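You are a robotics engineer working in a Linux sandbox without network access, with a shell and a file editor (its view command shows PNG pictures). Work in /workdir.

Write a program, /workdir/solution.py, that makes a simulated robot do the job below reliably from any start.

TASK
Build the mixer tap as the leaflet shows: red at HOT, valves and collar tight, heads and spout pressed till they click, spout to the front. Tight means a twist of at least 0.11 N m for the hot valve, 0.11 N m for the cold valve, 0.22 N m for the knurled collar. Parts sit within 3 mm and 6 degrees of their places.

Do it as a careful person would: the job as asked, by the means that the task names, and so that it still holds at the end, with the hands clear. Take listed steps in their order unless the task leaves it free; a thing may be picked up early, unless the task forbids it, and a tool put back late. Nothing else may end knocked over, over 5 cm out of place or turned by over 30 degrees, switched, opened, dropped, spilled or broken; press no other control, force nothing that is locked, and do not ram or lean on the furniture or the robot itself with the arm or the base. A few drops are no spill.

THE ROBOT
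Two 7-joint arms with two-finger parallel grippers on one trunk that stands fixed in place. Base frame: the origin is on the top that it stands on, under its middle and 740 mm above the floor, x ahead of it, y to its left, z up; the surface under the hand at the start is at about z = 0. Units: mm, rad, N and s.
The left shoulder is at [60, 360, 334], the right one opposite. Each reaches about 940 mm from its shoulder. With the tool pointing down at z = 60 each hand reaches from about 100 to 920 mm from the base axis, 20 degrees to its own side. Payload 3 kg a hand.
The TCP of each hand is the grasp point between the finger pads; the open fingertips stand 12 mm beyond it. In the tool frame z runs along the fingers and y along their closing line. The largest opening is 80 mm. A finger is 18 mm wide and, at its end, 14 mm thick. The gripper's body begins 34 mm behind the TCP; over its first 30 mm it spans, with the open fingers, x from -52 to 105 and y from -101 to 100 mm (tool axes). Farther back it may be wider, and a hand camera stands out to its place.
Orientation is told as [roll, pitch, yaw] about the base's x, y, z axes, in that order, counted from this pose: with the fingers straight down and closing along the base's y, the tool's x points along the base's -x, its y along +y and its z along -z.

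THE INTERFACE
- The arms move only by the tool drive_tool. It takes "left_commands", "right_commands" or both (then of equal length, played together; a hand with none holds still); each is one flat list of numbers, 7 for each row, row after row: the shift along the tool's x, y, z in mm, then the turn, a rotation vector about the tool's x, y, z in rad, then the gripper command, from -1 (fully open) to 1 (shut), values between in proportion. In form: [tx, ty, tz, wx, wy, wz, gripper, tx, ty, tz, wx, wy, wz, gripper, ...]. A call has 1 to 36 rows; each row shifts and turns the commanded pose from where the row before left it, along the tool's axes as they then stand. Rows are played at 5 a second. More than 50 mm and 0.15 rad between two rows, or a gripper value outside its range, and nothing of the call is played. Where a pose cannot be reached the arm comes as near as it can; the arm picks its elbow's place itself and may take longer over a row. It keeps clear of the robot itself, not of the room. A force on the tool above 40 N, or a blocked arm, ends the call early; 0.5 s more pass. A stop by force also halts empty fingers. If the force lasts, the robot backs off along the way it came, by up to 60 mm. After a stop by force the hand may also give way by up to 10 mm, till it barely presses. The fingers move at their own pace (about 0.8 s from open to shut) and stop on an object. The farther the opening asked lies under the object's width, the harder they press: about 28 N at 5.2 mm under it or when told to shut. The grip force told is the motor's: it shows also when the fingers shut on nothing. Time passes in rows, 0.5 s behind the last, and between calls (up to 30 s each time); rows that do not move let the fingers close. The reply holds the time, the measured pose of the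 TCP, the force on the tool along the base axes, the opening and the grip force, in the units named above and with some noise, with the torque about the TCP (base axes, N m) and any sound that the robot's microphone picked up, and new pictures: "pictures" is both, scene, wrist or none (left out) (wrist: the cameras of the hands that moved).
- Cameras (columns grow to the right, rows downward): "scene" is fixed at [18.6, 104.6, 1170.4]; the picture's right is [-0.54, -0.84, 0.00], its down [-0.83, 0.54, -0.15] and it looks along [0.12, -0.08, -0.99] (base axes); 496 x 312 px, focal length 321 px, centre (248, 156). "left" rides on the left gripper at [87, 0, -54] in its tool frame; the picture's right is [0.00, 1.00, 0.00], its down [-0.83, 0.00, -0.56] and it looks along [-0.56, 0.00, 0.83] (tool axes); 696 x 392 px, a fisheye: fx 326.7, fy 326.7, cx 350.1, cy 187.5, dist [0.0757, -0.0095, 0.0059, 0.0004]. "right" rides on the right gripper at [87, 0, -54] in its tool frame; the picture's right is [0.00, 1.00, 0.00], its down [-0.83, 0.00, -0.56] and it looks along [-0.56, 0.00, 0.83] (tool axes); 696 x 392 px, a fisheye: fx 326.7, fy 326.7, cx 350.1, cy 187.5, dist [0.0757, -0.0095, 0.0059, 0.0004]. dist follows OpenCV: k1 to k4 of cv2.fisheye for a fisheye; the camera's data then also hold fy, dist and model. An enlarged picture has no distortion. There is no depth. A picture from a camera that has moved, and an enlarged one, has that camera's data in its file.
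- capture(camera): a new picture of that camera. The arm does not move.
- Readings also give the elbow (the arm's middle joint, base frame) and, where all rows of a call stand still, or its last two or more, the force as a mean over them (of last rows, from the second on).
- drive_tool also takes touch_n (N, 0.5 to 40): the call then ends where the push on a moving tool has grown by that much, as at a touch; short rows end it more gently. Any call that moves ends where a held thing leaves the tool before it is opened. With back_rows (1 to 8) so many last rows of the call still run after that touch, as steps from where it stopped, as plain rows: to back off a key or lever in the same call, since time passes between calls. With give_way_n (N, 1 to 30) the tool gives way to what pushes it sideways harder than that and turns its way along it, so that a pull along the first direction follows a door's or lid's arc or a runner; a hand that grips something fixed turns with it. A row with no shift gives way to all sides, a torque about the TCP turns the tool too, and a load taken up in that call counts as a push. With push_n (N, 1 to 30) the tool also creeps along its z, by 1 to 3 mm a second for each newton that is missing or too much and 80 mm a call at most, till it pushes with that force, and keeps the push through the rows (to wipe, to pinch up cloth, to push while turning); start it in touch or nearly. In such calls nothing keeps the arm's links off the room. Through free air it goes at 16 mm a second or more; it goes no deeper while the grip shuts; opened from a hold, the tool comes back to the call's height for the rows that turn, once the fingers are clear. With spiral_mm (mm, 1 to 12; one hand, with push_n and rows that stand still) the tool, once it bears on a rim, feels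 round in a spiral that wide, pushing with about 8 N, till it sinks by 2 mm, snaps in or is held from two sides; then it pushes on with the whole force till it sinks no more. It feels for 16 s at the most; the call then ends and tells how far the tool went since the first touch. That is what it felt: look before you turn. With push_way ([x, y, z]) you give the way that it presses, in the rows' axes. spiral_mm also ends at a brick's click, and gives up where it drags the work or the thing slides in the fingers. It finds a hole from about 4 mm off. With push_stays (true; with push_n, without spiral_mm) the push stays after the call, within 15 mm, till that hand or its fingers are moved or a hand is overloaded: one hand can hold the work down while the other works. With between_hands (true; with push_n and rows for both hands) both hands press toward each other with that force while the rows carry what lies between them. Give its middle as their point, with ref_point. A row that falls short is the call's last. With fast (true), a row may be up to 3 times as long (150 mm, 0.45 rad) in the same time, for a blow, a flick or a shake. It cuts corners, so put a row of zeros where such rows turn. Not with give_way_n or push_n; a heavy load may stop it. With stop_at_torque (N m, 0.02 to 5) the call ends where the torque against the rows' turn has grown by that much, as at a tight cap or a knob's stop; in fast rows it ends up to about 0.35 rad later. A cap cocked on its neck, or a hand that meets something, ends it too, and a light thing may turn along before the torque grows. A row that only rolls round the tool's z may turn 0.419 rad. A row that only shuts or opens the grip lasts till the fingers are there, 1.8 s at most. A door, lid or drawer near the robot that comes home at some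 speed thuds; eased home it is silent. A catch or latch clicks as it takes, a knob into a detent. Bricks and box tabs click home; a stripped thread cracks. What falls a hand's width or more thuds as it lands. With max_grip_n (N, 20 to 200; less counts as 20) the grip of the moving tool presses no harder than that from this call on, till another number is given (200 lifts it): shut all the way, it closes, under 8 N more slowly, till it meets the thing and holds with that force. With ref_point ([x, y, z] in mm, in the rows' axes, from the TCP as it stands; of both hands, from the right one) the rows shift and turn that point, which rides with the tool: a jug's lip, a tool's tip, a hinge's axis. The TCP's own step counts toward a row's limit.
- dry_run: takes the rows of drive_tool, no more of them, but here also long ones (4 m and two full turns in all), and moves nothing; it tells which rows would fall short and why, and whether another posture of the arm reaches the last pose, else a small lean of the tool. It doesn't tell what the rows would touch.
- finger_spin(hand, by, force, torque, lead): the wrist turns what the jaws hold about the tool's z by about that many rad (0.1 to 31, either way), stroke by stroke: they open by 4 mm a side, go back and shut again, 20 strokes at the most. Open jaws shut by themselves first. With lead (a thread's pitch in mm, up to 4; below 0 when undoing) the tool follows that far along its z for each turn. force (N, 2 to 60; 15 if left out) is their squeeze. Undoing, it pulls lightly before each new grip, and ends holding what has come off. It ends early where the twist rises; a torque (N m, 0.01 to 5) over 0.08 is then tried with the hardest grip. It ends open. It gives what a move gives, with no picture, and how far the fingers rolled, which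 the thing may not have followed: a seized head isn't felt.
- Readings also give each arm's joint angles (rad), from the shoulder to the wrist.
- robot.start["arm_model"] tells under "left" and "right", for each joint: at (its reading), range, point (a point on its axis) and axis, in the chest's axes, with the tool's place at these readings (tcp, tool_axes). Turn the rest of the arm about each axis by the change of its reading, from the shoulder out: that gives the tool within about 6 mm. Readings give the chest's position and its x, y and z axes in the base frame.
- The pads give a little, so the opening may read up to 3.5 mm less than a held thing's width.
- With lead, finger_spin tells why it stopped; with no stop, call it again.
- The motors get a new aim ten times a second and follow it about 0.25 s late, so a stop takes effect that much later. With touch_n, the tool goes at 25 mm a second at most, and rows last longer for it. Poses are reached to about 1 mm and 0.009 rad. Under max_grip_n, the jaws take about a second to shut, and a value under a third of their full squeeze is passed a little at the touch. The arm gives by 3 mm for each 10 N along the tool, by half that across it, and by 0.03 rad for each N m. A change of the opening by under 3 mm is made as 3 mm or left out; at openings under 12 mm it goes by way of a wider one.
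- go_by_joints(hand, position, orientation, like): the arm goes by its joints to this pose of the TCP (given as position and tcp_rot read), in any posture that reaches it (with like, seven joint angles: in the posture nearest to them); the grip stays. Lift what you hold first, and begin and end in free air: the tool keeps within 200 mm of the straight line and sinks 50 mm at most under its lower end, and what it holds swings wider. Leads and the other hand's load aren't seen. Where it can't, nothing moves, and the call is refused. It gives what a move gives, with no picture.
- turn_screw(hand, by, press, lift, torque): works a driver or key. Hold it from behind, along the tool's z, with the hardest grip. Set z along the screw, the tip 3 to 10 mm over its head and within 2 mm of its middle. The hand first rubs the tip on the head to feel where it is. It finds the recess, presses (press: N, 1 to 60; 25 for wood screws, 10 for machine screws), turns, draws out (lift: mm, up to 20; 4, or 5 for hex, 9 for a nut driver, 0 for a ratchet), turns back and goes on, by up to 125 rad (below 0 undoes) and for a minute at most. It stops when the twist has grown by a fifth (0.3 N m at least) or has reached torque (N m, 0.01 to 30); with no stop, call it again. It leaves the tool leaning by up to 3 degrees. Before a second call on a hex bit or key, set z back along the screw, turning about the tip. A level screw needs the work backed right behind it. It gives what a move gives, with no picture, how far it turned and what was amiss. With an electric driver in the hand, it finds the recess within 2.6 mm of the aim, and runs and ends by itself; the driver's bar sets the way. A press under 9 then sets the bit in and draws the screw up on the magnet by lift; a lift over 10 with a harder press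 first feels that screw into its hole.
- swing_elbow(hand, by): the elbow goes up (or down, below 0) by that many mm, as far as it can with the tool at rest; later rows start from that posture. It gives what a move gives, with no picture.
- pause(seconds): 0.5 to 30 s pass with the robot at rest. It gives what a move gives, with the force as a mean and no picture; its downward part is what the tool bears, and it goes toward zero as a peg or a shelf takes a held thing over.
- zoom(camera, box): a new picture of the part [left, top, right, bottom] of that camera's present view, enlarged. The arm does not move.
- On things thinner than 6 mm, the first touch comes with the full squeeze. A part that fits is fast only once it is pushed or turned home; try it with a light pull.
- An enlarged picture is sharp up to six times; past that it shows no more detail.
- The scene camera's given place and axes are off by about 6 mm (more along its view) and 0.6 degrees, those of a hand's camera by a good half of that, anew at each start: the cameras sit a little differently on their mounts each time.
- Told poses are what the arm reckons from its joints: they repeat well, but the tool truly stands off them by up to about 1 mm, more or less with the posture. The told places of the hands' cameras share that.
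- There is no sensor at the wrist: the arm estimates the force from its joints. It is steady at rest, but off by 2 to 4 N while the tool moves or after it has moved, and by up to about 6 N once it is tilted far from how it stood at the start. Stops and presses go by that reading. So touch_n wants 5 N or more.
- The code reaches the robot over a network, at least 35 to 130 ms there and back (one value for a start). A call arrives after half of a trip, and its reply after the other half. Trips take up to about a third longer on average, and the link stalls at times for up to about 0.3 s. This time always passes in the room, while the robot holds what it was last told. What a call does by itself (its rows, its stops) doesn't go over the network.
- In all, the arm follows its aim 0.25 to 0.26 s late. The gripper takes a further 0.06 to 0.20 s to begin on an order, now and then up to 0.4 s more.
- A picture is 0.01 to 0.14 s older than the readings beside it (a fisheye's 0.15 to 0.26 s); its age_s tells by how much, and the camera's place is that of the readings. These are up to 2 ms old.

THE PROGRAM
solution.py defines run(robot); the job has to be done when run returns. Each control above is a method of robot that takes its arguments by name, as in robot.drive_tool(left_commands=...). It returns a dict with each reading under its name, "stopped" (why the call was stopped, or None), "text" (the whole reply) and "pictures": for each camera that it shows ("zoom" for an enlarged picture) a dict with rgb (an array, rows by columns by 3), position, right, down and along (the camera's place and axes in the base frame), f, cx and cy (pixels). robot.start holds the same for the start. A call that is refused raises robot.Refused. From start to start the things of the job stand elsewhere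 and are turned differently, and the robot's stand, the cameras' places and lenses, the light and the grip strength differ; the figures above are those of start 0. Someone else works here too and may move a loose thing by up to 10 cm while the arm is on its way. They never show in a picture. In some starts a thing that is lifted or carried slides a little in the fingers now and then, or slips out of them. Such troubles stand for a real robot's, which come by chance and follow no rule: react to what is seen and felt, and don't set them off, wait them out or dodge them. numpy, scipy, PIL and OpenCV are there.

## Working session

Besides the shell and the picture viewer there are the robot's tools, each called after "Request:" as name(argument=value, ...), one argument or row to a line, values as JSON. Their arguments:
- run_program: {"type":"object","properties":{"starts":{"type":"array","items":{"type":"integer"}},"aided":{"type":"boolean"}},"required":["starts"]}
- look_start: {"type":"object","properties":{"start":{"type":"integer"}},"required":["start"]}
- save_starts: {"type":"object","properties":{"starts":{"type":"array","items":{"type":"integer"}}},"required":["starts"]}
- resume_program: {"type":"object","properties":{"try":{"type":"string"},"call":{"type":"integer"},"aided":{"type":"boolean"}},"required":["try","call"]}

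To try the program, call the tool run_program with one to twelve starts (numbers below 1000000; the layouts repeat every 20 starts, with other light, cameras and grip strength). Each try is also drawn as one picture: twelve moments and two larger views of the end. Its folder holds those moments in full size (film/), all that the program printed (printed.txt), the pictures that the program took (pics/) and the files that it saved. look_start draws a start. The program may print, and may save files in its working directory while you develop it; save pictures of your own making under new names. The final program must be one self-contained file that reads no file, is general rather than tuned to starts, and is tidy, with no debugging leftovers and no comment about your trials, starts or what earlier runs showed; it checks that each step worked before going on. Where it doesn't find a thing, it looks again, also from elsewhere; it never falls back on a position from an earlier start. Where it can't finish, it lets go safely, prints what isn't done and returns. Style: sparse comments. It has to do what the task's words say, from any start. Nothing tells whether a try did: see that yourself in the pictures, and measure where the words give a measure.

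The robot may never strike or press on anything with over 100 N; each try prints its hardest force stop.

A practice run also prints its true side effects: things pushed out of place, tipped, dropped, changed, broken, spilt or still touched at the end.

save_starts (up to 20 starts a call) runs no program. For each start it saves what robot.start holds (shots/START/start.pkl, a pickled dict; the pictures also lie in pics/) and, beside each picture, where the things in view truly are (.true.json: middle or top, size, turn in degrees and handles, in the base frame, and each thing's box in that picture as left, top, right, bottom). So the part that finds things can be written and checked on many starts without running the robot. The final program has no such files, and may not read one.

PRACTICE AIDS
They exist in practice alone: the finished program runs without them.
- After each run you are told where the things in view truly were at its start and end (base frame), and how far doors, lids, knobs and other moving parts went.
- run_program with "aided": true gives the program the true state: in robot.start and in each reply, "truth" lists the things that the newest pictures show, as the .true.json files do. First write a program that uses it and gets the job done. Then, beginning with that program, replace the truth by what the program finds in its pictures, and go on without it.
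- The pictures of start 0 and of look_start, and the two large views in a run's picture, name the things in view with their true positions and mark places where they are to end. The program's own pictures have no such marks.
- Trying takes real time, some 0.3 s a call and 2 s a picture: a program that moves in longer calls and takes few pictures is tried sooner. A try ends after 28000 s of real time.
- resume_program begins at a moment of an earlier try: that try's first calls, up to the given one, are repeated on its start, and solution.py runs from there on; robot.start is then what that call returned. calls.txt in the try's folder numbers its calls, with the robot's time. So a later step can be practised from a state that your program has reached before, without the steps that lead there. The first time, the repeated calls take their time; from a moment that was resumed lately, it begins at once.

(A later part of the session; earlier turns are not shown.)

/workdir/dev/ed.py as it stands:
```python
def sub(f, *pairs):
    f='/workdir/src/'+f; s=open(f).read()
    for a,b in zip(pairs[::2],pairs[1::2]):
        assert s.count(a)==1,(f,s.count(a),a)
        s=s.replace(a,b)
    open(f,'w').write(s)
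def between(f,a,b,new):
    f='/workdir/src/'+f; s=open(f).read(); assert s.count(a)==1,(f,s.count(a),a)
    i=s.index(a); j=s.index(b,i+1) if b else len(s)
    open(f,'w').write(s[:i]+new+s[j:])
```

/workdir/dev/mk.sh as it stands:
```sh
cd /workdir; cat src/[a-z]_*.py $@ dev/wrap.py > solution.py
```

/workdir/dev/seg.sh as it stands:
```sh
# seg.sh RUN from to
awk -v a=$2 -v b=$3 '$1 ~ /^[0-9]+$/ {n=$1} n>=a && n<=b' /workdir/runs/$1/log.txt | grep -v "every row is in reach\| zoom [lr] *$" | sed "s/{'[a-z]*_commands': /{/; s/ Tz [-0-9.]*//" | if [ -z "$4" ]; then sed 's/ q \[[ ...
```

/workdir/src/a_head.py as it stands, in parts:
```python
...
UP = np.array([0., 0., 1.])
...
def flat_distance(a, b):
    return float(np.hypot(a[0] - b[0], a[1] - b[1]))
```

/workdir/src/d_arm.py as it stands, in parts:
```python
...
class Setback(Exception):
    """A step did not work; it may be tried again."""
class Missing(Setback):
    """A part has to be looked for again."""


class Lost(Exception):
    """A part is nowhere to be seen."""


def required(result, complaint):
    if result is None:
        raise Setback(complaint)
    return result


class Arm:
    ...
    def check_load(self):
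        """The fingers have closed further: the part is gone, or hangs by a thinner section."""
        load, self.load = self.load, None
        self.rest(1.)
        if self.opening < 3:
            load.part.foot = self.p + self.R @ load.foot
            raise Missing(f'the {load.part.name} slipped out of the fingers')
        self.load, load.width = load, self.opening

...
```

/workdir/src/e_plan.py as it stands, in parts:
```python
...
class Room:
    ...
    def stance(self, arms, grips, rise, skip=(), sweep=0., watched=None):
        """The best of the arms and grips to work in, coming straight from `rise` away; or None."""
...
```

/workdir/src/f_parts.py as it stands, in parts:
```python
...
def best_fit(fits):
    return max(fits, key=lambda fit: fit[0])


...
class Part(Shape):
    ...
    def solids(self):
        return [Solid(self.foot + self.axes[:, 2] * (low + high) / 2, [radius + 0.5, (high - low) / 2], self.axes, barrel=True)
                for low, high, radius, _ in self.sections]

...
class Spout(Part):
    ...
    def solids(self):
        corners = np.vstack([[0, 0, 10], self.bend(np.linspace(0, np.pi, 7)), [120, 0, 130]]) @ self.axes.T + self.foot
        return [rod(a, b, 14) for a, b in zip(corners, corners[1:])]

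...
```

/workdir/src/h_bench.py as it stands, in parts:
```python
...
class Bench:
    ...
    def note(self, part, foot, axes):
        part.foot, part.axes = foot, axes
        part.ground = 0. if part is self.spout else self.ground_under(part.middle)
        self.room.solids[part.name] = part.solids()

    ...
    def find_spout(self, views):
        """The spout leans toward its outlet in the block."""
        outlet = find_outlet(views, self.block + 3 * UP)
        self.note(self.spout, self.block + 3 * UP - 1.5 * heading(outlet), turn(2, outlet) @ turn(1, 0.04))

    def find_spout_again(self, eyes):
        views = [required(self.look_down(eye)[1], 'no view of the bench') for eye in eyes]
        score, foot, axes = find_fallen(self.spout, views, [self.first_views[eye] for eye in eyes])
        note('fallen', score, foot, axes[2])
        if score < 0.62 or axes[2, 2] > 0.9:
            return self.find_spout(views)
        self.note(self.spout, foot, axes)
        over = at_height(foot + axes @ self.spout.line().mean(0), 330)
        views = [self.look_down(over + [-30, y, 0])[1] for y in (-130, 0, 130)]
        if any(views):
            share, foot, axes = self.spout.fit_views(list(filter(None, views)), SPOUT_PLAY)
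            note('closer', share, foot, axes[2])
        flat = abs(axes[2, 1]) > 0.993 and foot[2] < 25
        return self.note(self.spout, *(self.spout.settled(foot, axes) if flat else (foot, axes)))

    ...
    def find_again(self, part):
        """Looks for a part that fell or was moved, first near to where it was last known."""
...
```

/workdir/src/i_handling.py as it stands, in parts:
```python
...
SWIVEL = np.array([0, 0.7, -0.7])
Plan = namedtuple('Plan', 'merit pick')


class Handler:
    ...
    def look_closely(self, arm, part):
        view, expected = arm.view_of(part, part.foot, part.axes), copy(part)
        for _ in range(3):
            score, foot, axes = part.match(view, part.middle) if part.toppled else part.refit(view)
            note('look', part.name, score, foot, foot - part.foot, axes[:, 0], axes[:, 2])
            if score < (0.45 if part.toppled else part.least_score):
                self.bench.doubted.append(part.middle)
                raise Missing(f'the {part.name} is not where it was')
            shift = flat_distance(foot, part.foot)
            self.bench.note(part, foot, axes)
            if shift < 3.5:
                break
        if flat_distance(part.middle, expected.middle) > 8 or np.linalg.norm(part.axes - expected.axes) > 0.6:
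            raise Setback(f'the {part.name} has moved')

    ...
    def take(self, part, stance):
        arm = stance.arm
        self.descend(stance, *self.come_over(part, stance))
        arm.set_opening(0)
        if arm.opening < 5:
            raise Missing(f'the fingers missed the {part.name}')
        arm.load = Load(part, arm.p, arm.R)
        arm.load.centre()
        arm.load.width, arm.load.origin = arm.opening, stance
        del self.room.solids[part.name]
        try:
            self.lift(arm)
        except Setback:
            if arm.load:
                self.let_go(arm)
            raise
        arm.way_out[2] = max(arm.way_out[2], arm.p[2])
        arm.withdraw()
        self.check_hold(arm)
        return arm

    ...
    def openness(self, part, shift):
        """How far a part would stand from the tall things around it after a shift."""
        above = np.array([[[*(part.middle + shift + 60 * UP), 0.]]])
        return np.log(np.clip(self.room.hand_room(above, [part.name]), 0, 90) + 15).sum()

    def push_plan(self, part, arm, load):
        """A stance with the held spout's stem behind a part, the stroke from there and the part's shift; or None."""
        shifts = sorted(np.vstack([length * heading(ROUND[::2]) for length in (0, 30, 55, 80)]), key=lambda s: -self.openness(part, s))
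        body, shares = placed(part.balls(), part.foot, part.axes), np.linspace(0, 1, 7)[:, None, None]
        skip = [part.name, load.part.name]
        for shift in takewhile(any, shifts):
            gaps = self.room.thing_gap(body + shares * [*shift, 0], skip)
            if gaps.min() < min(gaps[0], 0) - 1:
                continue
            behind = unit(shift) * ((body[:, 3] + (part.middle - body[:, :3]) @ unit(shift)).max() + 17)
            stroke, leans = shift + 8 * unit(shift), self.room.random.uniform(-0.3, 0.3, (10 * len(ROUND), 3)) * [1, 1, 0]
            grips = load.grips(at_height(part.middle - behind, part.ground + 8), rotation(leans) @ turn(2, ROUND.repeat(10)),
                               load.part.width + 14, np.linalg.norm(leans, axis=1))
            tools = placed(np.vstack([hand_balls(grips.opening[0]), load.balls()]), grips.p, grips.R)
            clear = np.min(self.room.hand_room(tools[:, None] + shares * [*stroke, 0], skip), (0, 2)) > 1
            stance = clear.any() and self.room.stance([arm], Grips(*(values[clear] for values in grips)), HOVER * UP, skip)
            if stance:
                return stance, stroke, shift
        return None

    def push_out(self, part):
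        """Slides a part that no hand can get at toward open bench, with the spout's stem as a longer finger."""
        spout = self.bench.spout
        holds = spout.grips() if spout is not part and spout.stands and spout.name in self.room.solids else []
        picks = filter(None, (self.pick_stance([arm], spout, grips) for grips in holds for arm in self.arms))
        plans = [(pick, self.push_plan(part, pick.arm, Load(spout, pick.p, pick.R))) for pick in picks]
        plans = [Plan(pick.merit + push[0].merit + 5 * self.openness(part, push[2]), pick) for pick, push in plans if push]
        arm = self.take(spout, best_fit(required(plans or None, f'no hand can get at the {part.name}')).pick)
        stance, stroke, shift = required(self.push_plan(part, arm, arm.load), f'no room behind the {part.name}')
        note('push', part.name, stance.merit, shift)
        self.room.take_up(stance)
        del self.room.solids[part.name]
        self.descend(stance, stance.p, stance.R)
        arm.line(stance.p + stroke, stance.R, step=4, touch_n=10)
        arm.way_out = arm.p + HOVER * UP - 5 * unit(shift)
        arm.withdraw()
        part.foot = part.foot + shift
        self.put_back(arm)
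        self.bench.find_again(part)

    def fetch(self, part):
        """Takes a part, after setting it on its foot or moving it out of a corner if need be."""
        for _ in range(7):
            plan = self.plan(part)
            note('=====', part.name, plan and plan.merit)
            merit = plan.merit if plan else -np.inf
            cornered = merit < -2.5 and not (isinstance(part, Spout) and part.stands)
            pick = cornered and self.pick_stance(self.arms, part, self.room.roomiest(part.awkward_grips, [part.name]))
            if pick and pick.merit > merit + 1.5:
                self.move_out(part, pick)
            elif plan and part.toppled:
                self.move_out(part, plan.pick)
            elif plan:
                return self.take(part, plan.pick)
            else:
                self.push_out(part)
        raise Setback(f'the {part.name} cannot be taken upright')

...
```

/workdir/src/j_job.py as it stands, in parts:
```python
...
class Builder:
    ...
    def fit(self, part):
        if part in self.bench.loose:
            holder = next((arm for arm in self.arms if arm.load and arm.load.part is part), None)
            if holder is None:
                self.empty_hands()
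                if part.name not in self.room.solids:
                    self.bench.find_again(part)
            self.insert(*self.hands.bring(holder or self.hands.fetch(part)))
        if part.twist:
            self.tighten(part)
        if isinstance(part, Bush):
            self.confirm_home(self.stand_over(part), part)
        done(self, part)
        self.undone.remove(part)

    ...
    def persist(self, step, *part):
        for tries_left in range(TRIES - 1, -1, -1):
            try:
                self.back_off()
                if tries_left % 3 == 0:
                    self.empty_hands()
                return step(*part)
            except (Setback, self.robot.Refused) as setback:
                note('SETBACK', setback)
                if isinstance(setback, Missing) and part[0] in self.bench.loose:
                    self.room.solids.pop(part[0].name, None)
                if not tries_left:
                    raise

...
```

View /workdir/tmp/a.png

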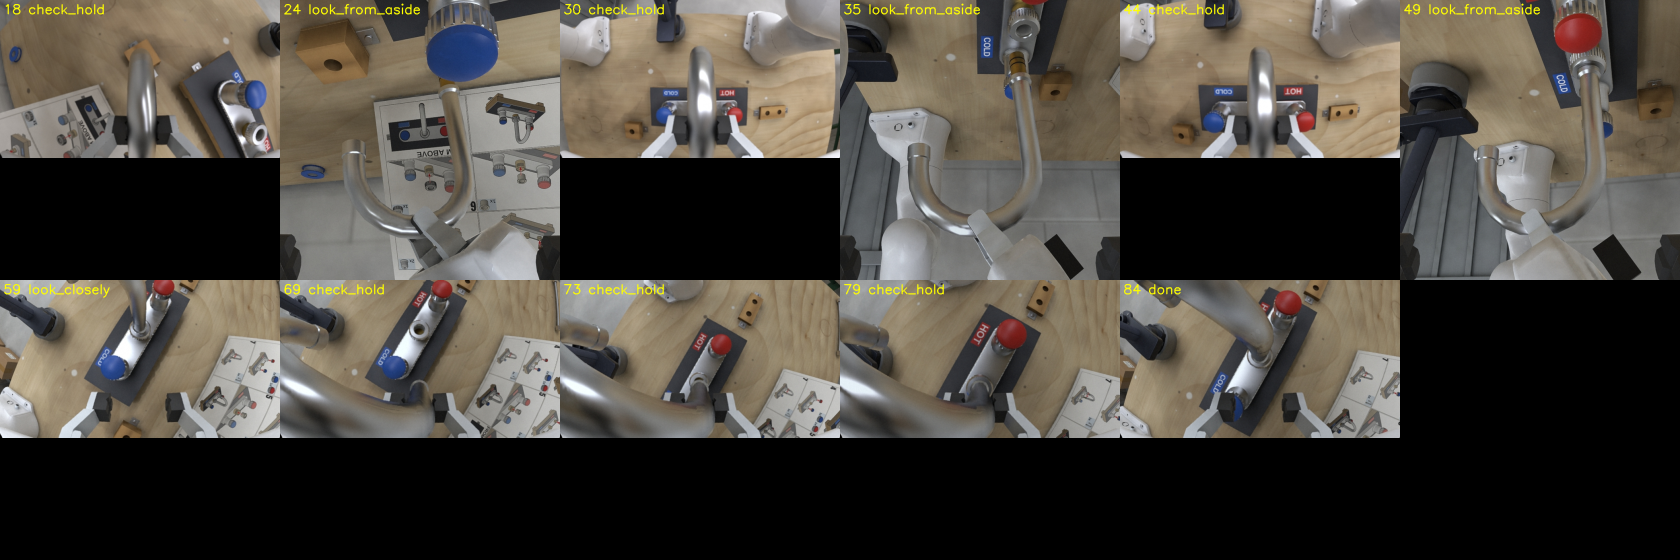

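```bash
cd /workdir && grep -h "# closer" runs/0*/log.txt | cut -c1-70; W=150 sh dev/seg.sh 045_start42 535 572 | grep "#\|set_open" | uniq | head -30; W=200 sh dev/seg.sh 045_start42 755 775 | grep -v "zoom\|captu\|jump\|settle\|in_reach"; cat dev/t_push.py | head -30
```

```text
   # closer 0.43 [ 252.47 -481.04   17.66] [ 0.15 -0.99 -0.07]
   # closer 0.42 [118.71 -32.96  12.5 ] [-0.02  1.    0.02]
   # closer 0.33 [281.39 204.64 147.6 ] [-0.99  0.13  0.03]
   # look cold head 0.9 [ 289.19 -349.94    0.  ] [-0.49 -0.64  0.  ] [1. 0. 0.] [0. 0. 1.]
543 set_opening<take<fetch drive r  801.8 [289.2, -349.2, 18.8] [0.0, -0.298, 1.7] F [1.8, -0.9, -0.9] w 0.0
   # SETBACK the fingers missed the cold head
544 set_opening<back_off drive r  803.0 [289.2, -349.2, 18.7] [0.0, -0.298, 1.7] F [1.8, -0.8, -1.0] w 14.0
549 set_opening<look_down<find_again drive r  813.2 [330.2, -329.7, 430.0] [0.004, 0.601, 0.004] F [1.4, -1.5, -1.2] w 80.0
   # seen [ 274. -264.   15.] 0.97 [ 270.76 -260.15    0.  ] [0. 0. 1.] [0.34, 0.35]
   # ===== cold head None
554 set_opening<come_over<take drive r  826.6 [330.1, -329.7, 429.9] [0.004, 0.601, 0.004] F [1.5, -1.4, -1.4] w 44.0
   # look spout 0.87 [ 380.61 -249.27    3.  ] [-0.89 -1.32  0.  ] [-1.   -0.   -0.04] [-0.04  0.    1.  ]
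563 set_opening<take<push_out drive r  840.3 [376.2, -248.3, 149.0] [-0.045, 0.679, 1.025] F [2.8, -1.5, -0.3] w 22.0
   # hold 0.85 [ 0.34 -0.47  0.43] [-0.18  0.11  0.44] TRUE off [ 0.6 -0.5 -1.8] tilt 3 vs 4
   # updated TRUE off [ 0.7 -0.6 -1.8] tilt 3 vs 4
   # SETBACK no room behind the cold head
   # hold 0.8 [ 0.5   0.28 -0.81] [-0.18  0.01 -0.03] TRUE off [ 0.5 -0.8 -2.2] tilt 2 vs 2
   # updated TRUE off [-0.  -0.8 -1.2] tilt 2 vs 2
   # hold 0.87 [ 0.15 -0.58  0.16] [ 0.11 -0.07  0.08] TRUE off [0.  0.9 1.4] tilt 0 vs 0
   # aim 0.56 [275.75   1.27   0.  ] [0.34 1.04 0.  ]
758 line<reach<descend drive r  1245.8 [274.4, 0.8, 187.5] [-0.005, -0.295, 2.351] F [1.8, -0.8, -1.7] w 29.5
760 line<descend<lower drive r {9, 'touch_n': 10} 1248.3 [274.4, 0.7, 145.5] [0.004, -0.297, 2.349] F [0.3, -0.8, -0.4] w 29.5
765 line<lower<insert drive r {12, 'touch_n': 6} 1253.2 [274.2, 1.2, 140.7] [-0.005, -0.295, 2.351] F [0.1, -0.3, 0.6] w 29.5 stopped in row 5 (right hand): the force on the tool changed by as much as
766 push_down<lower<insert drive r {10, 'push_n': 10, 'push_way': [0.29, 0.0, 0.96], 'spiral_mm': 4} 1259.5 [274.8, 1.5, 139.3] [0.01, -0.291, 2.369] F [0.9, -1.0, -0.6] w 29.5 the right tool went sin
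   # short [-0.04  0.36 14.68]
   # SETBACK the bush did not go home
767 line<withdraw<back_off drive r  1261.5 [275.0, 1.0, 187.0] [0.01, -0.291, 2.369] F [1.0, -0.1, -1.2] w 29.5
   # hold 0.91 [-1.4   0.08 -0.21] [-1.01 -3.64 -0.26] TRUE off [-1.2  0.9  0.2] tilt 4 vs 0
   # aim 0.62 [275.69   1.07   0.  ] [0.29 0.84 0.  ]
773 line<reach<descend drive r  1266.5 [275.1, 2.1, 187.9] [-0.002, -0.295, 2.354] F [1.0, -0.4, -0.7] w 29.5
775 line<descend<lower drive r {9, 'touch_n': 10} 1269.0 [275.4, 2.2, 144.7] [-0.003, -0.295, 2.346] F [1.6, -0.7, 0.3] w 29.5
from fake import *
import time
rng=np.random.default_rng(0)
for spot in ((185,-334),(177,-309)):
  for rep in range(2):
    room,b,parts=world(8); H=Handler(room,b); room.random=np.random.default_rng(rep)
    for part in parts[:7]: b.note(part,b.seat(part.seat)+part.home*UP,np.eye(3))
    col,sp=parts[7:]; b.note(col,at_height(spot+rng.normal(0,1,2),0),np.eye(3)); t=time.time(); out=[]
    for k,g in enumerate(sp.grips()):
        for arm in H.arms:
            pick=H.pick_stance([arm],sp,g)
            if pick:
                L=Load(sp,pick.p,pick.R); sw=rotation(rng.normal(0,.03,3)); L.foot=sw@L.foot; L.axes=sw@L.axes
                r=H.push_plan(col,arm,L); out.append('%s%d %.1f '%(arm.side[0],k,pick.merit)+('-' if not r else '%.1f(%d,%d)o%.2f'%(r[0].merit,*r[2][:2],H.openness(col,r[2])-H.openness(col,0*UP))))
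    print(spot,'%ds'%(time.time()-t),' | '.join(out))
```

```bash
cd /workdir/dev && python - <<'EOF'
from ed import *
sub('d_arm.py','''    """A part has to be looked for again."""
''','''    """A part has to be looked for again."""

    def __init__(self, part, reason):
        super().__init__(f'the {part.name} {reason}')
        self.part = part
''',
'''Missing(f'the {load.part.name} slipped out of the fingers')''','''Missing(load.part, 'slipped out of the fingers')''')
sub('i_handling.py',
'''Missing(f'the {part.name} is not where it was')''','''Missing(part, 'is not where it was')''',
'''Missing(f'the fingers missed the {part.name}')''','''Missing(part, 'was not between the fingers')''',
'''Setback(f'the {part.name} cannot be taken upright')''','''Missing(part, 'cannot be taken upright')''',
'''        for _ in range(7):
            plan = self.plan(part)''','''        for attempt in range(9):
            plan = self.plan(part)''',
'''            else:
                self.push_out(part)''','''            elif attempt % 3 == 2:
                self.push_out(part)''',
'''        plans = [Plan(pick.merit + push[0].merit + 5 * self.openness(part, push[2]), pick) for pick, push in plans if push]
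        arm = self.take(spout, best_fit(required(plans or None, f'no hand can get at the {part.name}')).pick)
''','''        plans = [Plan(pick.merit + push.stance.merit + 5 * self.openness(part, push.shift), pick._replace(parking=push.stance.parking))
                 for pick, push in plans if push]
        if not plans:
            raise Missing(part, 'is out of reach')
        arm = self.take(spout, best_fit(plans).pick)
''',
'''                return stance, stroke, shift''','''                return Push(stance, stroke, shift)''',
'''Plan = namedtuple('Plan', 'merit pick')
''','''Plan = namedtuple('Plan', 'merit pick')
Push = namedtuple('Push', 'stance stroke shift')
''')
sub('j_job.py','''                if part.name not in self.room.solids:
                    self.bench.find_again(part)
''','''                for other in self.bench.loose:
                    if other.name not in self.room.solids and (other is part or other.foot is not None):
                        self.bench.find_again(other)
''',
'''                if isinstance(setback, Missing) and part[0] in self.bench.loose:
                    self.room.solids.pop(part[0].name, None)''','''                if isinstance(setback, Missing):
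                    self.room.solids.pop(setback.part.name, None)''')
EOF
cat fake.py; cat t_rec.py | head -90
```

```text
from lib import *
class FakeRobot:
    Refused=RuntimeError
    def __init__(s,i): s.start=pickle.load(open(f'/workdir/shots/{i}/start.pkl','rb'))
def world(i):
    robot=FakeRobot(i); rd=dict(robot.start); arms={s:Arm(robot,s,rd) for s in OTHER}
    for s in OTHER: rd[s+'_joint angles']=PARKED[0]
    room=Room(arms); V,Z,T=survey_data(i)
    T0=json.load(open(f'/workdir/shots/{i}/pics/000_scene.true.json'))['things']
    lf=[x for x in T0 if x['name']=='leaflet'][0]; la=np.radians(lf['yaw']+90); le=at_height(lf['centre'],0)-96.5*heading(la)
    sp=[x for x in T if 'swan' in x['name']][0]['centre']; tap=np.array([sp[0]-42,sp[1]+250,0.])
    parts=[Valve('hot valve',HOT,'red'),Valve('cold valve',COLD,'blue'),Shroud('shroud 1',HOT),Shroud('shroud 2',COLD),Head('hot tap head',HOT,'red'),Head('cold tap head',COLD,'blue'),Bush('spout bush',0),Collar('knurled collar',0),Spout('spout',0)]
    b=Bench(room,parts); b.set_fittings((tap,0.),(tap+[40,290,0],0.),(tap+[103,-250,0],0.),(le,la))
    sh=[x for x in T if x['name']=='valve shroud']
    for p in parts[:-1]:
        x=sh.pop() if isinstance(p,Shroud) else [x for x in T if x['name']==p.name][0]
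        if x['tilt']>45:
            fits=[p.identify(v,v.project(np.array(x['centre']))) for v in Z if v.thing['name']==p.name]
            _,f,a=max(fits,key=lambda f:f[0]); b.note(p,at_height(x['centre'],11.3)-29*a[:,2],a)
        else: b.note(p,at_height(x['centre'],x['foot_top_z'][0]),np.eye(3))
    b.note(parts[-1],tap+[103,-250,3],turn(2,np.pi))
    return room,b,parts
from fake import *
import time,builtins
import lib; lib.note=lambda *a:None
def state(run,call):
    i=int(run.split('start')[1])%20; room,b,parts=world(i)
    st=pickle.load(open(f'/workdir/runs/{run}/state_{call}.pkl','rb'))
    return room,b,parts,st
def setup(i):
    room,b,parts=world(i); V=[without_hand(v) for v in survey_data(i)[0][:6]]
    b.bare=blur(abs(agreed(V,greyness,0,1)),15)<0.2
    return room,b,parts
class Dry(Handler):
    def take(s,part,pick): s.log.append('take'); return True
    def move_out(s,part,pick):
        load=Load(part,pick.p,pick.R); st=s.spare_place(pick.arm,load); s.log.append('%s%.1f>%s'%(pick.arm.side[0],pick.merit,st and '%.1f(%d,%d)'%(st.merit,*st.p[:2])))
        if st: s.bench.note(part,*part.settled(st.p+st.R@load.foot,st.R@load.axes))
        else: s.room.failed.append(pick)
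    def push_out(self,part):
        spout = self.bench.spout
        holds = spout.grips() if spout is not part and spout.stands and spout.name in self.room.solids else []
        picks = filter(None, (self.pick_stance([arm], spout, grips) for grips in holds for arm in self.arms))
        plans = [(pick, self.push_plan(part, pick.arm, Load(spout, pick.p, pick.R))) for pick in picks]
        plans = [(pick.merit + push[0].merit + 5 * self.openness(part, push[2]), pick,push) for pick, push in plans if push]
        _,pick,(st,_,shift)=best_fit(required(plans or None,''))
        self.log.append('push %s%.1f %.1f(%d,%d)'%(st.arm.side[0],pick.merit,st.merit,*shift[:2])); self.bench.note(part,part.foot+shift,part.axes)
def natural(i):
    room,b,parts=setup(i); H=Dry(room,b)
    if not parts[0].stands: parts[:2]=parts[1::-1]
    for part in parts:
        H.log=[]; t=time.time(); spot=part.middle
        try: H.fetch(part)
        except Setback as e: H.log.append('FAIL')
        if H.log!=['take']: print(i,part.name,spot[:2].round(),*H.log,'%ds'%(time.time()-t),flush=True)
        b.note(part,b.seat(part.seat)+part.home*UP,turn(2,np.pi))
if sys.argv[1:2]==['n']:
    for i in sys.argv[2:]: natural(int(i))
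elif __name__=='__main__':
  for i in map(int,sys.argv[1:]):
    room,b,parts=setup(i); H=Dry(room,b); rng=np.random.default_rng(i)
    for part in parts:
        if part.name not in ('cold valve','shroud 2','cold tap head'):
            while 1:
                tilt=np.pi/2 if isinstance(part,(Valve,Spout)) or rng.random()<.6 else np.pi
                axes=turn(2,rng.uniform(0,7))@(turn(0,rng.choice([-1,1])*np.pi/2) if isinstance(part,Spout) else turn(1,tilt))
                spot=at_height(part.foot+(b.seat(part.seat)-part.foot)*rng.uniform(0,.7)+rng.normal(0,60,3),0); foot=part.foot_at(spot,axes)
                B=placed(part.balls(),foot,axes)
                if room.thing_gap(B,[part.name])>-3 and solid_gap(B,PLINTHS+MAST)>-15: break
            b.note(part,foot,axes); H.log=[]; t=time.time()
            try: H.fetch(part)
            except Setback as e: H.log.append('FAIL')
            print(i,part.name,spot[:2].round(),'%.1f'%tilt,*H.log,'%ds'%(time.time()-t),flush=True)
        b.note(part,b.seat(part.seat)+part.home*UP,turn(2,np.pi))
```

```bash
cd /workdir && sed -n '14,170p' src/g_survey.py
```

```text
def from_above(view, image, z):
    """An image as a map of the level z, NaN where the picture ends."""
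    uv = view.project(GRID + z * UP).astype(np.float32)
    return cv2.remap(image, uv[..., 0], uv[..., 1], cv2.INTER_LINEAR, borderValue=(np.nan,) * 3)


def greyness(view):
    """About 0 on the bench's wood, 1 on grey things and -1 on orange ones."""
    tint = view.tint('blue')
    return np.clip((tint - np.nanpercentile(tint, 25)) / 0.35, -1, 1)


def agreed(views, layer, z, rank=0):
    """The map of what the views agree on: the lowest value, or the next lowest, at each spot."""
    maps = np.sort([from_above(view, layer(view), z) for view in views], 0)
    return np.nan_to_num(maps[rank])


def best_place(layers, angles, allowed=True):
    """Where and how turned a pattern of boxes (weight, u, v, half u, half v) fits its maps best."""
    reach = max(np.hypot(abs(b[1]) + b[3], abs(b[2]) + b[4]) for _, boxes in layers for b in boxes) // CELL + 1
    offsets = CELL * np.stack(np.mgrid[-reach:reach + 1, -reach:reach + 1], -1)
    best = -np.inf, None, None
    for angle in angles:
        local = offsets @ turn(2, angle)[:2, :2]
        score = 0
        for image, boxes in layers:
            cover = [np.clip((box[3:] - abs(local - box[1:3])) / CELL + 0.5, 0, 1).prod(-1) for box in boxes]
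            score = score + cv2.filter2D(image, -1, np.float32(sum(box[0] * c / c.sum() for box, c in zip(boxes, cover))))
        score = np.where(allowed, score, -np.inf)
        cell = np.unravel_index(score.argmax(), score.shape)
        if score[cell] > best[0]:
            best = float(score[cell]), GRID[cell], angle
    return best


def find_tap(views):
    """The deck's middle and its turn; its own y axis runs from COLD to HOT."""
    def label(colour):
        return agreed(views, lambda v: blur(np.clip(3 * v.tint(colour) - 0.8, 0, 1), 1.), DECK_TOP, 1)

    rim = [(0.25, u, v, du, dv) for s in (1, -1) for u, v, du, dv in ((58 * s, 0, 7, 160), (0, 150 * s, 10, 65))]
    around = [(-0.25, u, v, du, dv) for s in (1, -1) for u, v, du, dv in ((72 * s, 0, 7, 160), (0, 170 * s, 10, 65))]
    layers = [(label('red'), [(1, -49, 90, 10, 25)]), (label('blue'), [(1, -49, -90, 10, 25)]),
              (agreed(views, greyness, DECK_TOP, 1), rim + around)]
    _, _, angle = best_place(layers, ROUND)
    return best_place(layers, angle + np.radians(np.arange(-4, 4.1)))


def find_leaflet(views, tap):
    """The middle and the turn of the leaflet's lower edge."""
    boxes = [(1, 12, 0, 12, 205), (-0.8, -12, 0, 12, 205), (-0.1, 12, 235, 12, 20), (-0.1, 12, -235, 12, 20)]
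    behind = abs(GRID[..., 0] - tap[0] - 240) < 150
    return best_place([(agreed(views, greyness, 0), boxes)], np.radians(np.arange(-40, 41, 1.5)), behind)


def find_holder(views, half, top, allowed):
    """An orange wooden holder with a steel bracket at either end."""
    u, v = half
    wood = [(1, 0, 0, u, v)] + [(-0.25, *box) for s in (1, -1) for box in ((s * (u + 8), 0, 6, v), (0, s * (v + 8), u, 6))]
    brackets = [(weight, x, s * (v + 10), dx, 8) for s in (1, -1) for weight, x, dx in ((0.3, 0, 10), (-0.15, 20, 7), (-0.15, -20, 7))]
    layers = [(agreed(views, lambda view: np.maximum(-greyness(view), 0), top, 1), wood),
              (np.maximum(-agreed(views, lambda view: -greyness(view), 3, 1), 0), brackets)]
    return best_place(layers, ROUND[:24], allowed)


def find_outlet(views, stem):
    """The way that the spout's grey bend points from its stem."""
    angles = np.radians(np.arange(360))
    bends = stem + Spout.bend(np.linspace(1, 2.2, 12)) @ turn(2, -angles)
    seen = np.array([np.where(v.shows(v.project(bends)), sample(blur(greyness(v), 2), v.project(bends))[..., 0], np.nan) for v in views])
    score = np.nan_to_num(seen).mean((0, 2))
    weights = np.maximum(score - 0.5 * score.max() - 0.5 * np.median(score), 0) * (abs(wrap(angles - angles[score.argmax()])) < 0.3)
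    return float(np.angle(weights @ np.exp(1j * angles)))


def peaks(image, least, count):
    cells = np.argwhere((image > least) & (image >= cv2.dilate(image, np.ones((17, 17)))))
    return [tuple(cell) for cell in sorted(cells, key=lambda cell: -image[tuple(cell)])[:count]]


def likely_spots(view):
    """Spots worth a closer look, as (colour, point): patches of red or blue, and light rings around a dark middle."""
    wood = blur(np.float32(from_above(view, greyness(view), 25) < 0.45), 14) > 0.33
    allowed = wood & (abs(GRID[..., 1] - view.position[1]) < 260) & (GRID[..., 0] < 620)
    spots = []
    for colour in ('red', 'blue'):
        patch = blur(np.nan_to_num(from_above(view, np.clip(3 * view.tint(colour) - 0.9, 0, 1), 25)), 5)
        spots += [(colour, GRID[cell] + 25 * UP) for cell in peaks(patch * allowed, 0.05, 5)]
    light = from_above(view, view.tint('white'), 30)
    score = 0
    for radius, sigma in ((10.5, 1.2), (14, 2.)):
        ring = np.sort([cv2.warpAffine(light, np.column_stack([np.eye(2), radius / CELL * heading(a)[:2]]), light.shape[::-1])
                        for a in ROUND[::4]], 0)[3]
        score = np.maximum(score, np.nan_to_num(ring - blur(light, sigma)))
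    return spots + [(None, GRID[cell] + 30 * UP) for cell in peaks(score * allowed, 0.25, 10)]


def contrast(image):
    image = np.nan_to_num(image - np.nanmedian(image, (0, 1)))
    return blur(np.minimum(np.linalg.norm(blur(image, 1.2) - blur(image, 12), axis=2), 0.3), 7)


def new_spots(view, earlier):
    """Spots that stand out from their surroundings, and from an earlier view of them if there is one."""
    now = from_above(view, view.shades(), 15)
    score = contrast(now)
    if earlier is not view:
        score = np.minimum(score, contrast(now - from_above(earlier, earlier.shades(), 15)))
    allowed = np.isfinite(now[..., 0]) & (abs(GRID[..., 1] - view.position[1]) < 260)
    return [GRID[cell] + 15 * UP for cell in peaks(score * allowed, 0.06, 30)]


def new_metal(view, earlier):
    """How much each pixel shows chrome, and brass, that an earlier view from the same place did not."""
    pixels = np.stack(np.meshgrid(*map(np.arange, view.size)), -1)
    change = view.shades() - sample(earlier.shades(), earlier.project(view.on_level(pixels, 0)))
    change = np.linalg.norm(change - np.nanmedian(change, (0, 1)), axis=2, keepdims=True)
    metal = np.dstack([2 * greyness(view) - 0.2, -2 * greyness(view) - 0.4])
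    return np.nan_to_num(np.clip(np.minimum(change / 0.25, metal), 0, 1), nan=0.3)


def find_fallen(spout, views, earlier):
    """The rough pose of a spout that lies on the bench or leans on something: a score, its foot and its axes."""
    metal = [new_metal(*pair) for pair in zip(views, earlier)]
    level = np.nan_to_num(np.mean([from_above(view, image[..., 0], 20) for view, image in zip(views, metal)], 0))
    middle = spout.line().mean(0)
    line = np.vstack([np.outer(np.arange(4, 24, 2), UP), spout.line()]) - middle
    brass = np.arange(len(line)) < 10

    def misses(x, images):
        points = x[:3] + line @ rotation(-x[3:])
        seen = [map_coordinates(image, [*view.project(points).T[::-1], brass], float, 1, cval=0.3) for view, image in zip(views, images)]
        return np.r_[1 - np.ravel(seen), (points[:, 2].min() - 11) / 20]

    def refined(spot, axes):
        x = np.r_[at_height(spot, 11 - (line @ axes[2]).min()), Rotation.from_matrix(axes).as_rotvec()]
        for sigma in (6, 4, 2.5):
            x = least_squares(misses, x, x_scale=SPOUT_PLAY, max_nfev=20, args=([blur(image, sigma) for image in metal],)).x
        return 1 - abs(misses(x, metal)).mean(), x[:3] - rotation(x[3:]) @ middle, rotation(x[3:])

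    fits = []
    for side in turn(0, [np.pi / 2, -np.pi / 2]):
        _, spot, angle = best_place([(level, [(1, u, v, 8, 8) for u, v, _ in line[10::3] @ side.T])], ROUND)
        fits += [refined(spot, turn(2, angle) @ side @ turn(2, lean)) for lean in (0, 0.8, -0.8)]
    return best_fit(fits)
```

```bash
cd /workdir/dev && python - <<'EOF'
from ed import *
sub('h_bench.py','''            return self.find_spout(views)
        self.note(self.spout, foot, axes)''','''            seated = flat_distance(self.spout.foot, self.centre) < 10
            return self.note(self.spout, self.centre + self.spout.rest * UP, self.spout.axes) if seated else self.find_spout(views)
        self.note(self.spout, foot, axes)''')
EOF
cd ..; sh dev/mk.sh
```

```text
(no output)
```

Request:
run_program(
  starts=[50,51,52,53,54,55,56,57,59,60,61,68],
  aided=true,
)

```text
start 50: the program ran to its end; ended at 1372 s after 886 calls; force stops 0; side effects: none; picture: runs/047_start50/film.png
truly, at the start (base frame, mm): valve shroud middle [220.0, 111.0, 22.0], turned 141.0 degrees; valve shroud middle [135.0, 174.0, 22.0], turned 104.0 degrees; spout bush middle [190.0, 245.0, 13.0], turned 91.0 degrees; hot valve middle [315.0, 218.0, 33.0], turned -90.0 degrees; hot tap head middle [395.0, -475.0, 16.0], turned -170.0 degrees; cold valve middle [300.0, 100.0, 11.0], turned 53.0 degrees; cold tap head middle [279.0, -442.0, 16.0], turned -69.0 degrees; knurled collar middle [85.0, -204.0, 10.0], turned -58.0 degrees; swan neck spout middle [317.0, -350.0, 115.0], turned -90.0 degrees; leaflet middle [565.0, -156.0, 133.0], turned -76.0 degrees
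truly, at the end (base frame, mm): valve shroud middle [275.0, -9.0, 104.0], turned 125.0 degrees; valve shroud middle [275.0, -190.0, 104.0], turned 14.0 degrees; spout bush middle [276.0, -100.0, 103.0], turned 164.0 degrees; hot valve middle [275.0, -10.0, 113.0], turned -129.0 degrees; hot tap head middle [275.0, -10.0, 143.0], turned 160.0 degrees; cold valve middle [275.0, -190.0, 113.0], turned -15.0 degrees; cold tap head middle [275.0, -190.0, 143.0], turned -6.0 degrees; knurled collar middle [275.0, -100.0, 109.0], turned -13.0 degrees; swan neck spout middle [216.0, -100.0, 195.0], turned -90.0 degrees

start 51: the program ran to its end; ended at 1356 s after 791 calls; force stops 0; side effects: none; picture: runs/047_start51/film.png
truly, at the start (base frame, mm): valve shroud middle [391.0, 424.0, 22.0], turned -35.0 degrees; valve shroud middle [188.0, 137.0, 22.0], turned 74.0 degrees; spout bush middle [374.0, 196.0, 13.0], turned -87.0 degrees; hot valve middle [311.0, 382.0, 11.0], turned -110.0 degrees; hot tap head middle [310.0, -333.0, 16.0], turned -98.0 degrees; cold valve middle [315.0, 263.0, 33.0], turned -90.0 degrees; cold tap head middle [222.0, -330.0, 16.0], turned -120.0 degrees; knurled collar middle [174.0, -141.0, 10.0], turned -93.0 degrees; swan neck spout middle [317.0, -250.0, 115.0], turned -90.0 degrees; leaflet middle [589.0, 78.0, 133.0], turned -105.0 degrees; thread tape reel middle [740.0, -510.0, 8.0], turned -90.0 degrees
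truly, at the end (base frame, mm): valve shroud middle [275.0, -91.0, 104.0], turned -119.0 degrees; valve shroud middle [274.0, 90.0, 104.0], turned -47.0 degrees; spout bush middle [275.0, 0.0, 102.0], turned -131.0 degrees; hot valve middle [275.0, 90.0, 113.0], turned 29.0 degrees; hot tap head middle [275.0, 90.0, 143.0], turned -113.0 degrees; cold valve middle [275.0, -90.0, 113.0], turned 135.0 degrees; cold tap head middle [275.0, -90.0, 143.0], turned 16.0 degrees; knurled collar middle [275.0, 0.0, 109.0], turned 21.0 degrees; swan neck spout middle [216.0, 0.0, 195.0], turned -90.0 degrees

start 52: the program ran to its end; ended at 1240 s after 775 calls; force stops 0; side effects: none; picture: runs/047_start52/film.png
truly, at the start (base frame, mm): valve shroud middle [430.0, 220.0, 22.0], turned -117.0 degrees; valve shroud middle [364.0, 133.0, 22.0], turned 157.0 degrees; spout bush middle [104.0, 209.0, 13.0], turned -149.0 degrees; hot valve middle [315.0, 418.0, 33.0], turned -90.0 degrees; hot tap head middle [324.0, -260.0, 16.0], turned -81.0 degrees; cold valve middle [315.0, 363.0, 33.0], turned -90.0 degrees; cold tap head middle [188.0, -241.0, 16.0], turned -117.0 degrees; knurled collar middle [101.0, -9.0, 10.0], turned -122.0 degrees; swan neck spout middle [317.0, -150.0, 115.0], turned -90.0 degrees; leaflet middle [614.0, 35.0, 133.0], turned -102.0 degrees
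truly, at the end (base frame, mm): valve shroud middle [274.0, 10.0, 104.0], turned -132.0 degrees; valve shroud middle [276.0, 190.0, 104.0], turned 136.0 degrees; spout bush middle [275.0, 100.0, 103.0], turned 135.0 degrees; hot valve middle [275.0, 190.0, 113.0], turned -102.0 degrees; hot tap head middle [275.0, 190.0, 143.0], turned -97.0 degrees; cold valve middle [275.0, 10.0, 113.0], turned -111.0 degrees; cold tap head middle [275.0, 10.0, 143.0], turned -147.0 degrees; knurled collar middle [275.0, 100.0, 109.0], turned -137.0 degrees; swan neck spout middle [216.0, 100.0, 195.0], turned -90.0 degrees

start 53: the program ran to its end; ended at 1131 s after 719 calls; force stops 0; side effects: none; picture: runs/047_start53/film.png
truly, at the start (base frame, mm): valve shroud middle [245.0, 552.0, 22.0], turned -76.0 degrees; valve shroud middle [87.0, 543.0, 22.0], turned 107.0 degrees; spout bush middle [363.0, 349.0, 13.0], turned 179.0 degrees; hot valve middle [315.0, 518.0, 33.0], turned -90.0 degrees; hot tap head middle [299.0, -127.0, 16.0], turned -62.0 degrees; cold valve middle [307.0, 397.0, 11.0], turned 156.0 degrees; cold tap head middle [143.0, -13.0, 16.0], turned 12.0 degrees; knurled collar middle [172.0, 59.0, 10.0], turned -106.0 degrees; swan neck spout middle [317.0, -50.0, 115.0], turned -90.0 degrees; leaflet middle [573.0, 358.0, 133.0], turned -93.0 degrees
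truly, at the end (base frame, mm): valve shroud middle [275.0, 290.0, 104.0], turned -136.0 degrees; valve shroud middle [274.0, 110.0, 104.0], turned -14.0 degrees; spout bush middle [275.0, 201.0, 103.0], turned 149.0 degrees; hot valve middle [275.0, 290.0, 113.0], turned -104.0 degrees; hot tap head middle [275.0, 290.0, 143.0], turned 13.0 degrees; cold valve middle [275.0, 110.0, 113.0], turned -105.0 degrees; cold tap head middle [275.0, 110.0, 143.0], turned -93.0 degrees; knurled collar middle [275.0, 200.0, 109.0], turned -139.0 degrees; swan neck spout middle [216.0, 200.0, 195.0], turned -90.0 degrees

start 54: the program ran to its end; ended at 1382 s after 871 calls; force stops 0; side effects: none; picture: runs/047_start54/film.png
truly, at the start (base frame, mm): valve shroud middle [401.0, 421.0, 22.0], turned 81.0 degrees; valve shroud middle [197.0, 425.0, 22.0], turned -98.0 degrees; spout bush middle [236.0, 546.0, 13.0], turned -168.0 degrees; hot valve middle [315.0, 518.0, 33.0], turned -90.0 degrees; hot tap head middle [304.0, -143.0, 16.0], turned -105.0 degrees; cold valve middle [395.0, 359.0, 11.0], turned -113.0 degrees; cold tap head middle [149.0, -135.0, 16.0], turned -72.0 degrees; knurled collar middle [187.0, 96.0, 10.0], turned -81.0 degrees; swan neck spout middle [317.0, -50.0, 115.0], turned -90.0 degrees; leaflet middle [546.0, 373.0, 133.0], turned -91.0 degrees
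truly, at the end (base frame, mm): valve shroud middle [274.0, 111.0, 104.0], turned 42.0 degrees; valve shroud middle [275.0, 290.0, 104.0], turned 57.0 degrees; spout bush middle [275.0, 200.0, 102.0], turned -25.0 degrees; hot tap head middle [275.0, 290.0, 143.0], turned -30.0 degrees; cold tap head middle [275.0, 110.0, 143.0], turned -117.0 degrees; knurled collar middle [275.0, 200.0, 109.0], turned 60.0 degrees; swan neck spout middle [216.0, 200.0, 195.0], turned -90.0 degrees

start 55: the program ran to its end; ended at 1331 s after 802 calls; force stops 0; side effects: none; picture: runs/047_start55/film.png
truly, at the start (base frame, mm): valve shroud middle [427.0, 92.0, 22.0], turned -115.0 degrees; valve shroud middle [411.0, 399.0, 22.0], turned -109.0 degrees; spout bush middle [100.0, 218.0, 13.0], turned 76.0 degrees; hot valve middle [315.0, 418.0, 33.0], turned -90.0 degrees; hot tap head middle [356.0, -255.0, 16.0], turned -62.0 degrees; cold valve middle [333.0, 289.0, 11.0], turned 23.0 degrees; cold tap head middle [182.0, -235.0, 16.0], turned -80.0 degrees; knurled collar middle [108.0, -24.0, 10.0], turned -123.0 degrees; swan neck spout middle [317.0, -150.0, 115.0], turned -90.0 degrees; leaflet middle [622.0, 111.0, 133.0], turned -87.0 degrees; thread tape reel middle [740.0, -410.0, 8.0], turned -90.0 degrees
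truly, at the end (base frame, mm): valve shroud middle [275.0, 191.0, 104.0], turned 93.0 degrees; valve shroud middle [275.0, 10.0, 104.0], turned -139.0 degrees; spout bush middle [275.0, 100.0, 102.0], turned 3.0 degrees; hot valve middle [275.0, 190.0, 113.0], turned -102.0 degrees; hot tap head middle [275.0, 190.0, 143.0], turned 88.0 degrees; cold valve middle [275.0, 10.0, 113.0], turned -105.0 degrees; cold tap head middle [275.0, 10.0, 143.0], turned -110.0 degrees; knurled collar middle [275.0, 100.0, 109.0], turned -19.0 degrees; swan neck spout middle [216.0, 100.0, 195.0], turned -90.0 degrees

start 56: the program ran to its end; ended at 1267 s after 773 calls; force stops 0; side effects: none; picture: runs/047_start56/film.png
truly, at the start (base frame, mm): valve shroud middle [80.0, 134.0, 22.0], turned -34.0 degrees; valve shroud middle [464.0, 243.0, 22.0], turned 94.0 degrees; spout bush middle [370.0, 232.0, 13.0], turned -101.0 degrees; hot valve middle [413.0, 551.0, 11.0], turned 21.0 degrees; hot tap head middle [358.0, -241.0, 16.0], turned -118.0 degrees; cold valve middle [315.0, 363.0, 33.0], turned -90.0 degrees; cold tap head middle [105.0, -190.0, 16.0], turned -130.0 degrees; knurled collar middle [114.0, -97.0, 10.0], turned -105.0 degrees; swan neck spout middle [317.0, -150.0, 115.0], turned -90.0 degrees; leaflet middle [605.0, 54.0, 133.0], turned -91.0 degrees; thread tape reel middle [740.0, -410.0, 8.0], turned -90.0 degrees
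truly, at the end (base frame, mm): valve shroud middle [275.0, 191.0, 104.0], turned -49.0 degrees; valve shroud middle [275.0, 10.0, 104.0], turned 80.0 degrees; spout bush middle [275.0, 100.0, 102.0], turned -146.0 degrees; hot valve middle [275.0, 190.0, 113.0], turned -105.0 degrees; hot tap head middle [275.0, 190.0, 143.0], turned -133.0 degrees; cold valve middle [275.0, 10.0, 113.0], turned -106.0 degrees; cold tap head middle [275.0, 10.0, 143.0], turned -160.0 degrees; knurled collar middle [275.0, 100.0, 109.0], turned 41.0 degrees; swan neck spout middle [216.0, 100.0, 195.0], turned -90.0 degrees

start 57: the program ran to its end; ended at 1224 s after 742 calls; force stops 0; side effects: none; picture: runs/047_start57/film.png
truly, at the start (base frame, mm): valve shroud middle [321.0, -5.0, 22.0], turned -171.0 degrees; valve shroud middle [320.0, 128.0, 22.0], turned 175.0 degrees; spout bush middle [8.0, 195.0, 13.0], turned 42.0 degrees; hot valve middle [265.0, 368.0, 33.0], turned -90.0 degrees; hot tap head middle [267.0, -295.0, 16.0], turned -71.0 degrees; cold valve middle [265.0, 313.0, 33.0], turned -90.0 degrees; cold tap head middle [92.0, -167.0, 16.0], turned -67.0 degrees; knurled collar middle [163.0, -175.0, 10.0], turned -90.0 degrees; swan neck spout middle [267.0, -200.0, 115.0], turned -90.0 degrees; leaflet middle [534.0, -19.0, 133.0], turned -79.0 degrees
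truly, at the end (base frame, mm): valve shroud middle [225.0, -40.0, 104.0], turned 173.0 degrees; valve shroud middle [225.0, 141.0, 104.0], turned 161.0 degrees; spout bush middle [225.0, 51.0, 102.0], turned 24.0 degrees; hot valve middle [225.0, 140.0, 113.0], turned -135.0 degrees; hot tap head middle [225.0, 140.0, 143.0], turned -86.0 degrees; cold valve middle [225.0, -40.0, 113.0], turned -165.0 degrees; cold tap head middle [225.0, -40.0, 143.0], turned -82.0 degrees; knurled collar middle [225.0, 50.0, 109.0], turned -56.0 degrees; swan neck spout middle [166.0, 50.0, 195.0], turned -90.0 degrees

start 59: the program ran to its end; ended at 1414 s after 855 calls; force stops 0; side effects: none; picture: runs/047_start59/film.png
truly, at the start (base frame, mm): valve shroud middle [185.0, 260.0, 22.0], turned 35.0 degrees; valve shroud middle [167.0, -41.0, 22.0], turned -151.0 degrees; spout bush middle [115.0, 176.0, 13.0], turned 140.0 degrees; hot valve middle [233.0, 332.0, 11.0], turned -76.0 degrees; hot tap head middle [347.0, -390.0, 16.0], turned -51.0 degrees; cold valve middle [315.0, 263.0, 33.0], turned -90.0 degrees; cold tap head middle [246.0, -321.0, 16.0], turned -58.0 degrees; knurled collar middle [208.0, -252.0, 10.0], turned -87.0 degrees; swan neck spout middle [317.0, -250.0, 115.0], turned -90.0 degrees; leaflet middle [562.0, -32.0, 133.0], turned -101.0 degrees; thread tape reel middle [740.0, -510.0, 8.0], turned -90.0 degrees
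truly, at the end (base frame, mm): valve shroud middle [275.0, 91.0, 104.0], turned -10.0 degrees; valve shroud middle [275.0, -90.0, 104.0], turned 29.0 degrees; spout bush middle [275.0, 0.0, 103.0], turned 119.0 degrees; hot valve middle [275.0, 90.0, 113.0], turned -31.0 degrees; hot tap head middle [275.0, 90.0, 143.0], turned -66.0 degrees; cold valve middle [275.0, -90.0, 113.0], turned 135.0 degrees; cold tap head middle [275.0, -90.0, 143.0], turned 36.0 degrees; knurled collar middle [275.0, 0.0, 109.0], turned 128.0 degrees; swan neck spout middle [216.0, -1.0, 195.0], turned -89.0 degrees

start 60: the program ran to its end; ended at 1772 s after 1283 calls; force stops 0; side effects: none; picture: runs/047_start60/film.png
truly, at the start (base frame, mm): valve shroud middle [186.0, 77.0, 22.0], turned -69.0 degrees; spout bush middle [125.0, 192.0, 13.0], turned 69.0 degrees; hot valve middle [384.0, 489.0, 11.0], turned -19.0 degrees; hot tap head middle [366.0, -278.0, 16.0], turned 123.0 degrees; cold valve middle [315.0, 363.0, 33.0], turned -90.0 degrees; cold tap head middle [250.0, -230.0, 16.0], turned 176.0 degrees; knurled collar middle [193.0, 5.0, 10.0], turned -77.0 degrees; swan neck spout middle [317.0, -150.0, 115.0], turned -90.0 degrees; leaflet middle [578.0, 73.0, 133.0], turned -93.0 degrees
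truly, at the end (base frame, mm): valve shroud middle [275.0, 190.0, 104.0], turned 140.0 degrees; valve shroud middle [275.0, 9.0, 104.0], turned -72.0 degrees; spout bush middle [275.0, 100.0, 103.0], turned 69.0 degrees; hot tap head middle [275.0, 190.0, 143.0], turned 167.0 degrees; cold tap head middle [275.0, 10.0, 143.0], turned 116.0 degrees; knurled collar middle [482.0, 176.0, 22.0], turned -36.0 degrees; swan neck spout middle [317.0, -149.0, 115.0], turned -90.0 degrees
Stopped: the collar has moved. Not fitted: collar, spout.

start 61: the program ran to its end; ended at 1207 s after 734 calls; force stops 0; side effects: none; picture: runs/047_start61/film.png
truly, at the start (base frame, mm): valve shroud middle [223.0, 540.0, 22.0], turned -171.0 degrees; valve shroud middle [175.0, 674.0, 22.0], turned 5.0 degrees; spout bush middle [394.0, 243.0, 13.0], turned -30.0 degrees; hot valve middle [299.0, 621.0, 11.0], turned 109.0 degrees; hot tap head middle [369.0, -164.0, 16.0], turned -91.0 degrees; cold valve middle [315.0, 463.0, 33.0], turned -90.0 degrees; cold tap head middle [143.0, -167.0, 16.0], turned 18.0 degrees; swan neck spout middle [317.0, -50.0, 115.0], turned -90.0 degrees; leaflet middle [588.0, 275.0, 133.0], turned -93.0 degrees
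truly, at the end (base frame, mm): valve shroud middle [276.0, 110.0, 104.0], turned -16.0 degrees; valve shroud middle [275.0, 290.0, 104.0], turned -115.0 degrees; spout bush middle [275.0, 200.0, 102.0], turned -54.0 degrees; hot valve middle [275.0, 290.0, 113.0], turned -90.0 degrees; hot tap head middle [275.0, 290.0, 143.0], turned -31.0 degrees; cold valve middle [275.0, 110.0, 113.0], turned -159.0 degrees; cold tap head middle [275.0, 110.0, 143.0], turned -117.0 degrees; knurled collar middle [275.0, 200.0, 109.0], turned -16.0 degrees; swan neck spout middle [216.0, 200.0, 195.0], turned -90.0 degrees

start 68: the program ran to its end; ended at 1839 s after 1147 calls; force stops 0; side effects: none; picture: runs/047_start68/film.png
truly, at the start (base frame, mm): valve shroud middle [206.0, 161.0, 22.0], turned 167.0 degrees; valve shroud middle [60.0, -102.0, 22.0], turned 144.0 degrees; spout bush middle [415.0, -68.0, 13.0], turned -124.0 degrees; hot valve middle [315.0, 118.0, 33.0], turned -90.0 degrees; hot tap head middle [358.0, -571.0, 16.0], turned -51.0 degrees; cold valve middle [306.0, -29.0, 11.0], turned 95.0 degrees; cold tap head middle [267.0, -551.0, 16.0], turned -105.0 degrees; knurled collar middle [185.0, -334.0, 10.0], turned -56.0 degrees; swan neck spout middle [317.0, -450.0, 115.0], turned -90.0 degrees; leaflet middle [609.0, -101.0, 133.0], turned -78.0 degrees
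truly, at the end (base frame, mm): valve shroud middle [275.0, -110.0, 104.0], turned 2.0 degrees; valve shroud middle [275.0, -290.0, 104.0], turned -93.0 degrees; spout bush middle [275.0, -199.0, 103.0], turned -156.0 degrees; hot tap head middle [275.0, -110.0, 143.0], turned 125.0 degrees; cold tap head middle [275.0, -290.0, 143.0], turned -45.0 degrees; knurled collar middle [275.0, -200.0, 109.0], turned -101.0 degrees; swan neck spout middle [216.0, -200.0, 195.0], turned -90.0 degrees
```

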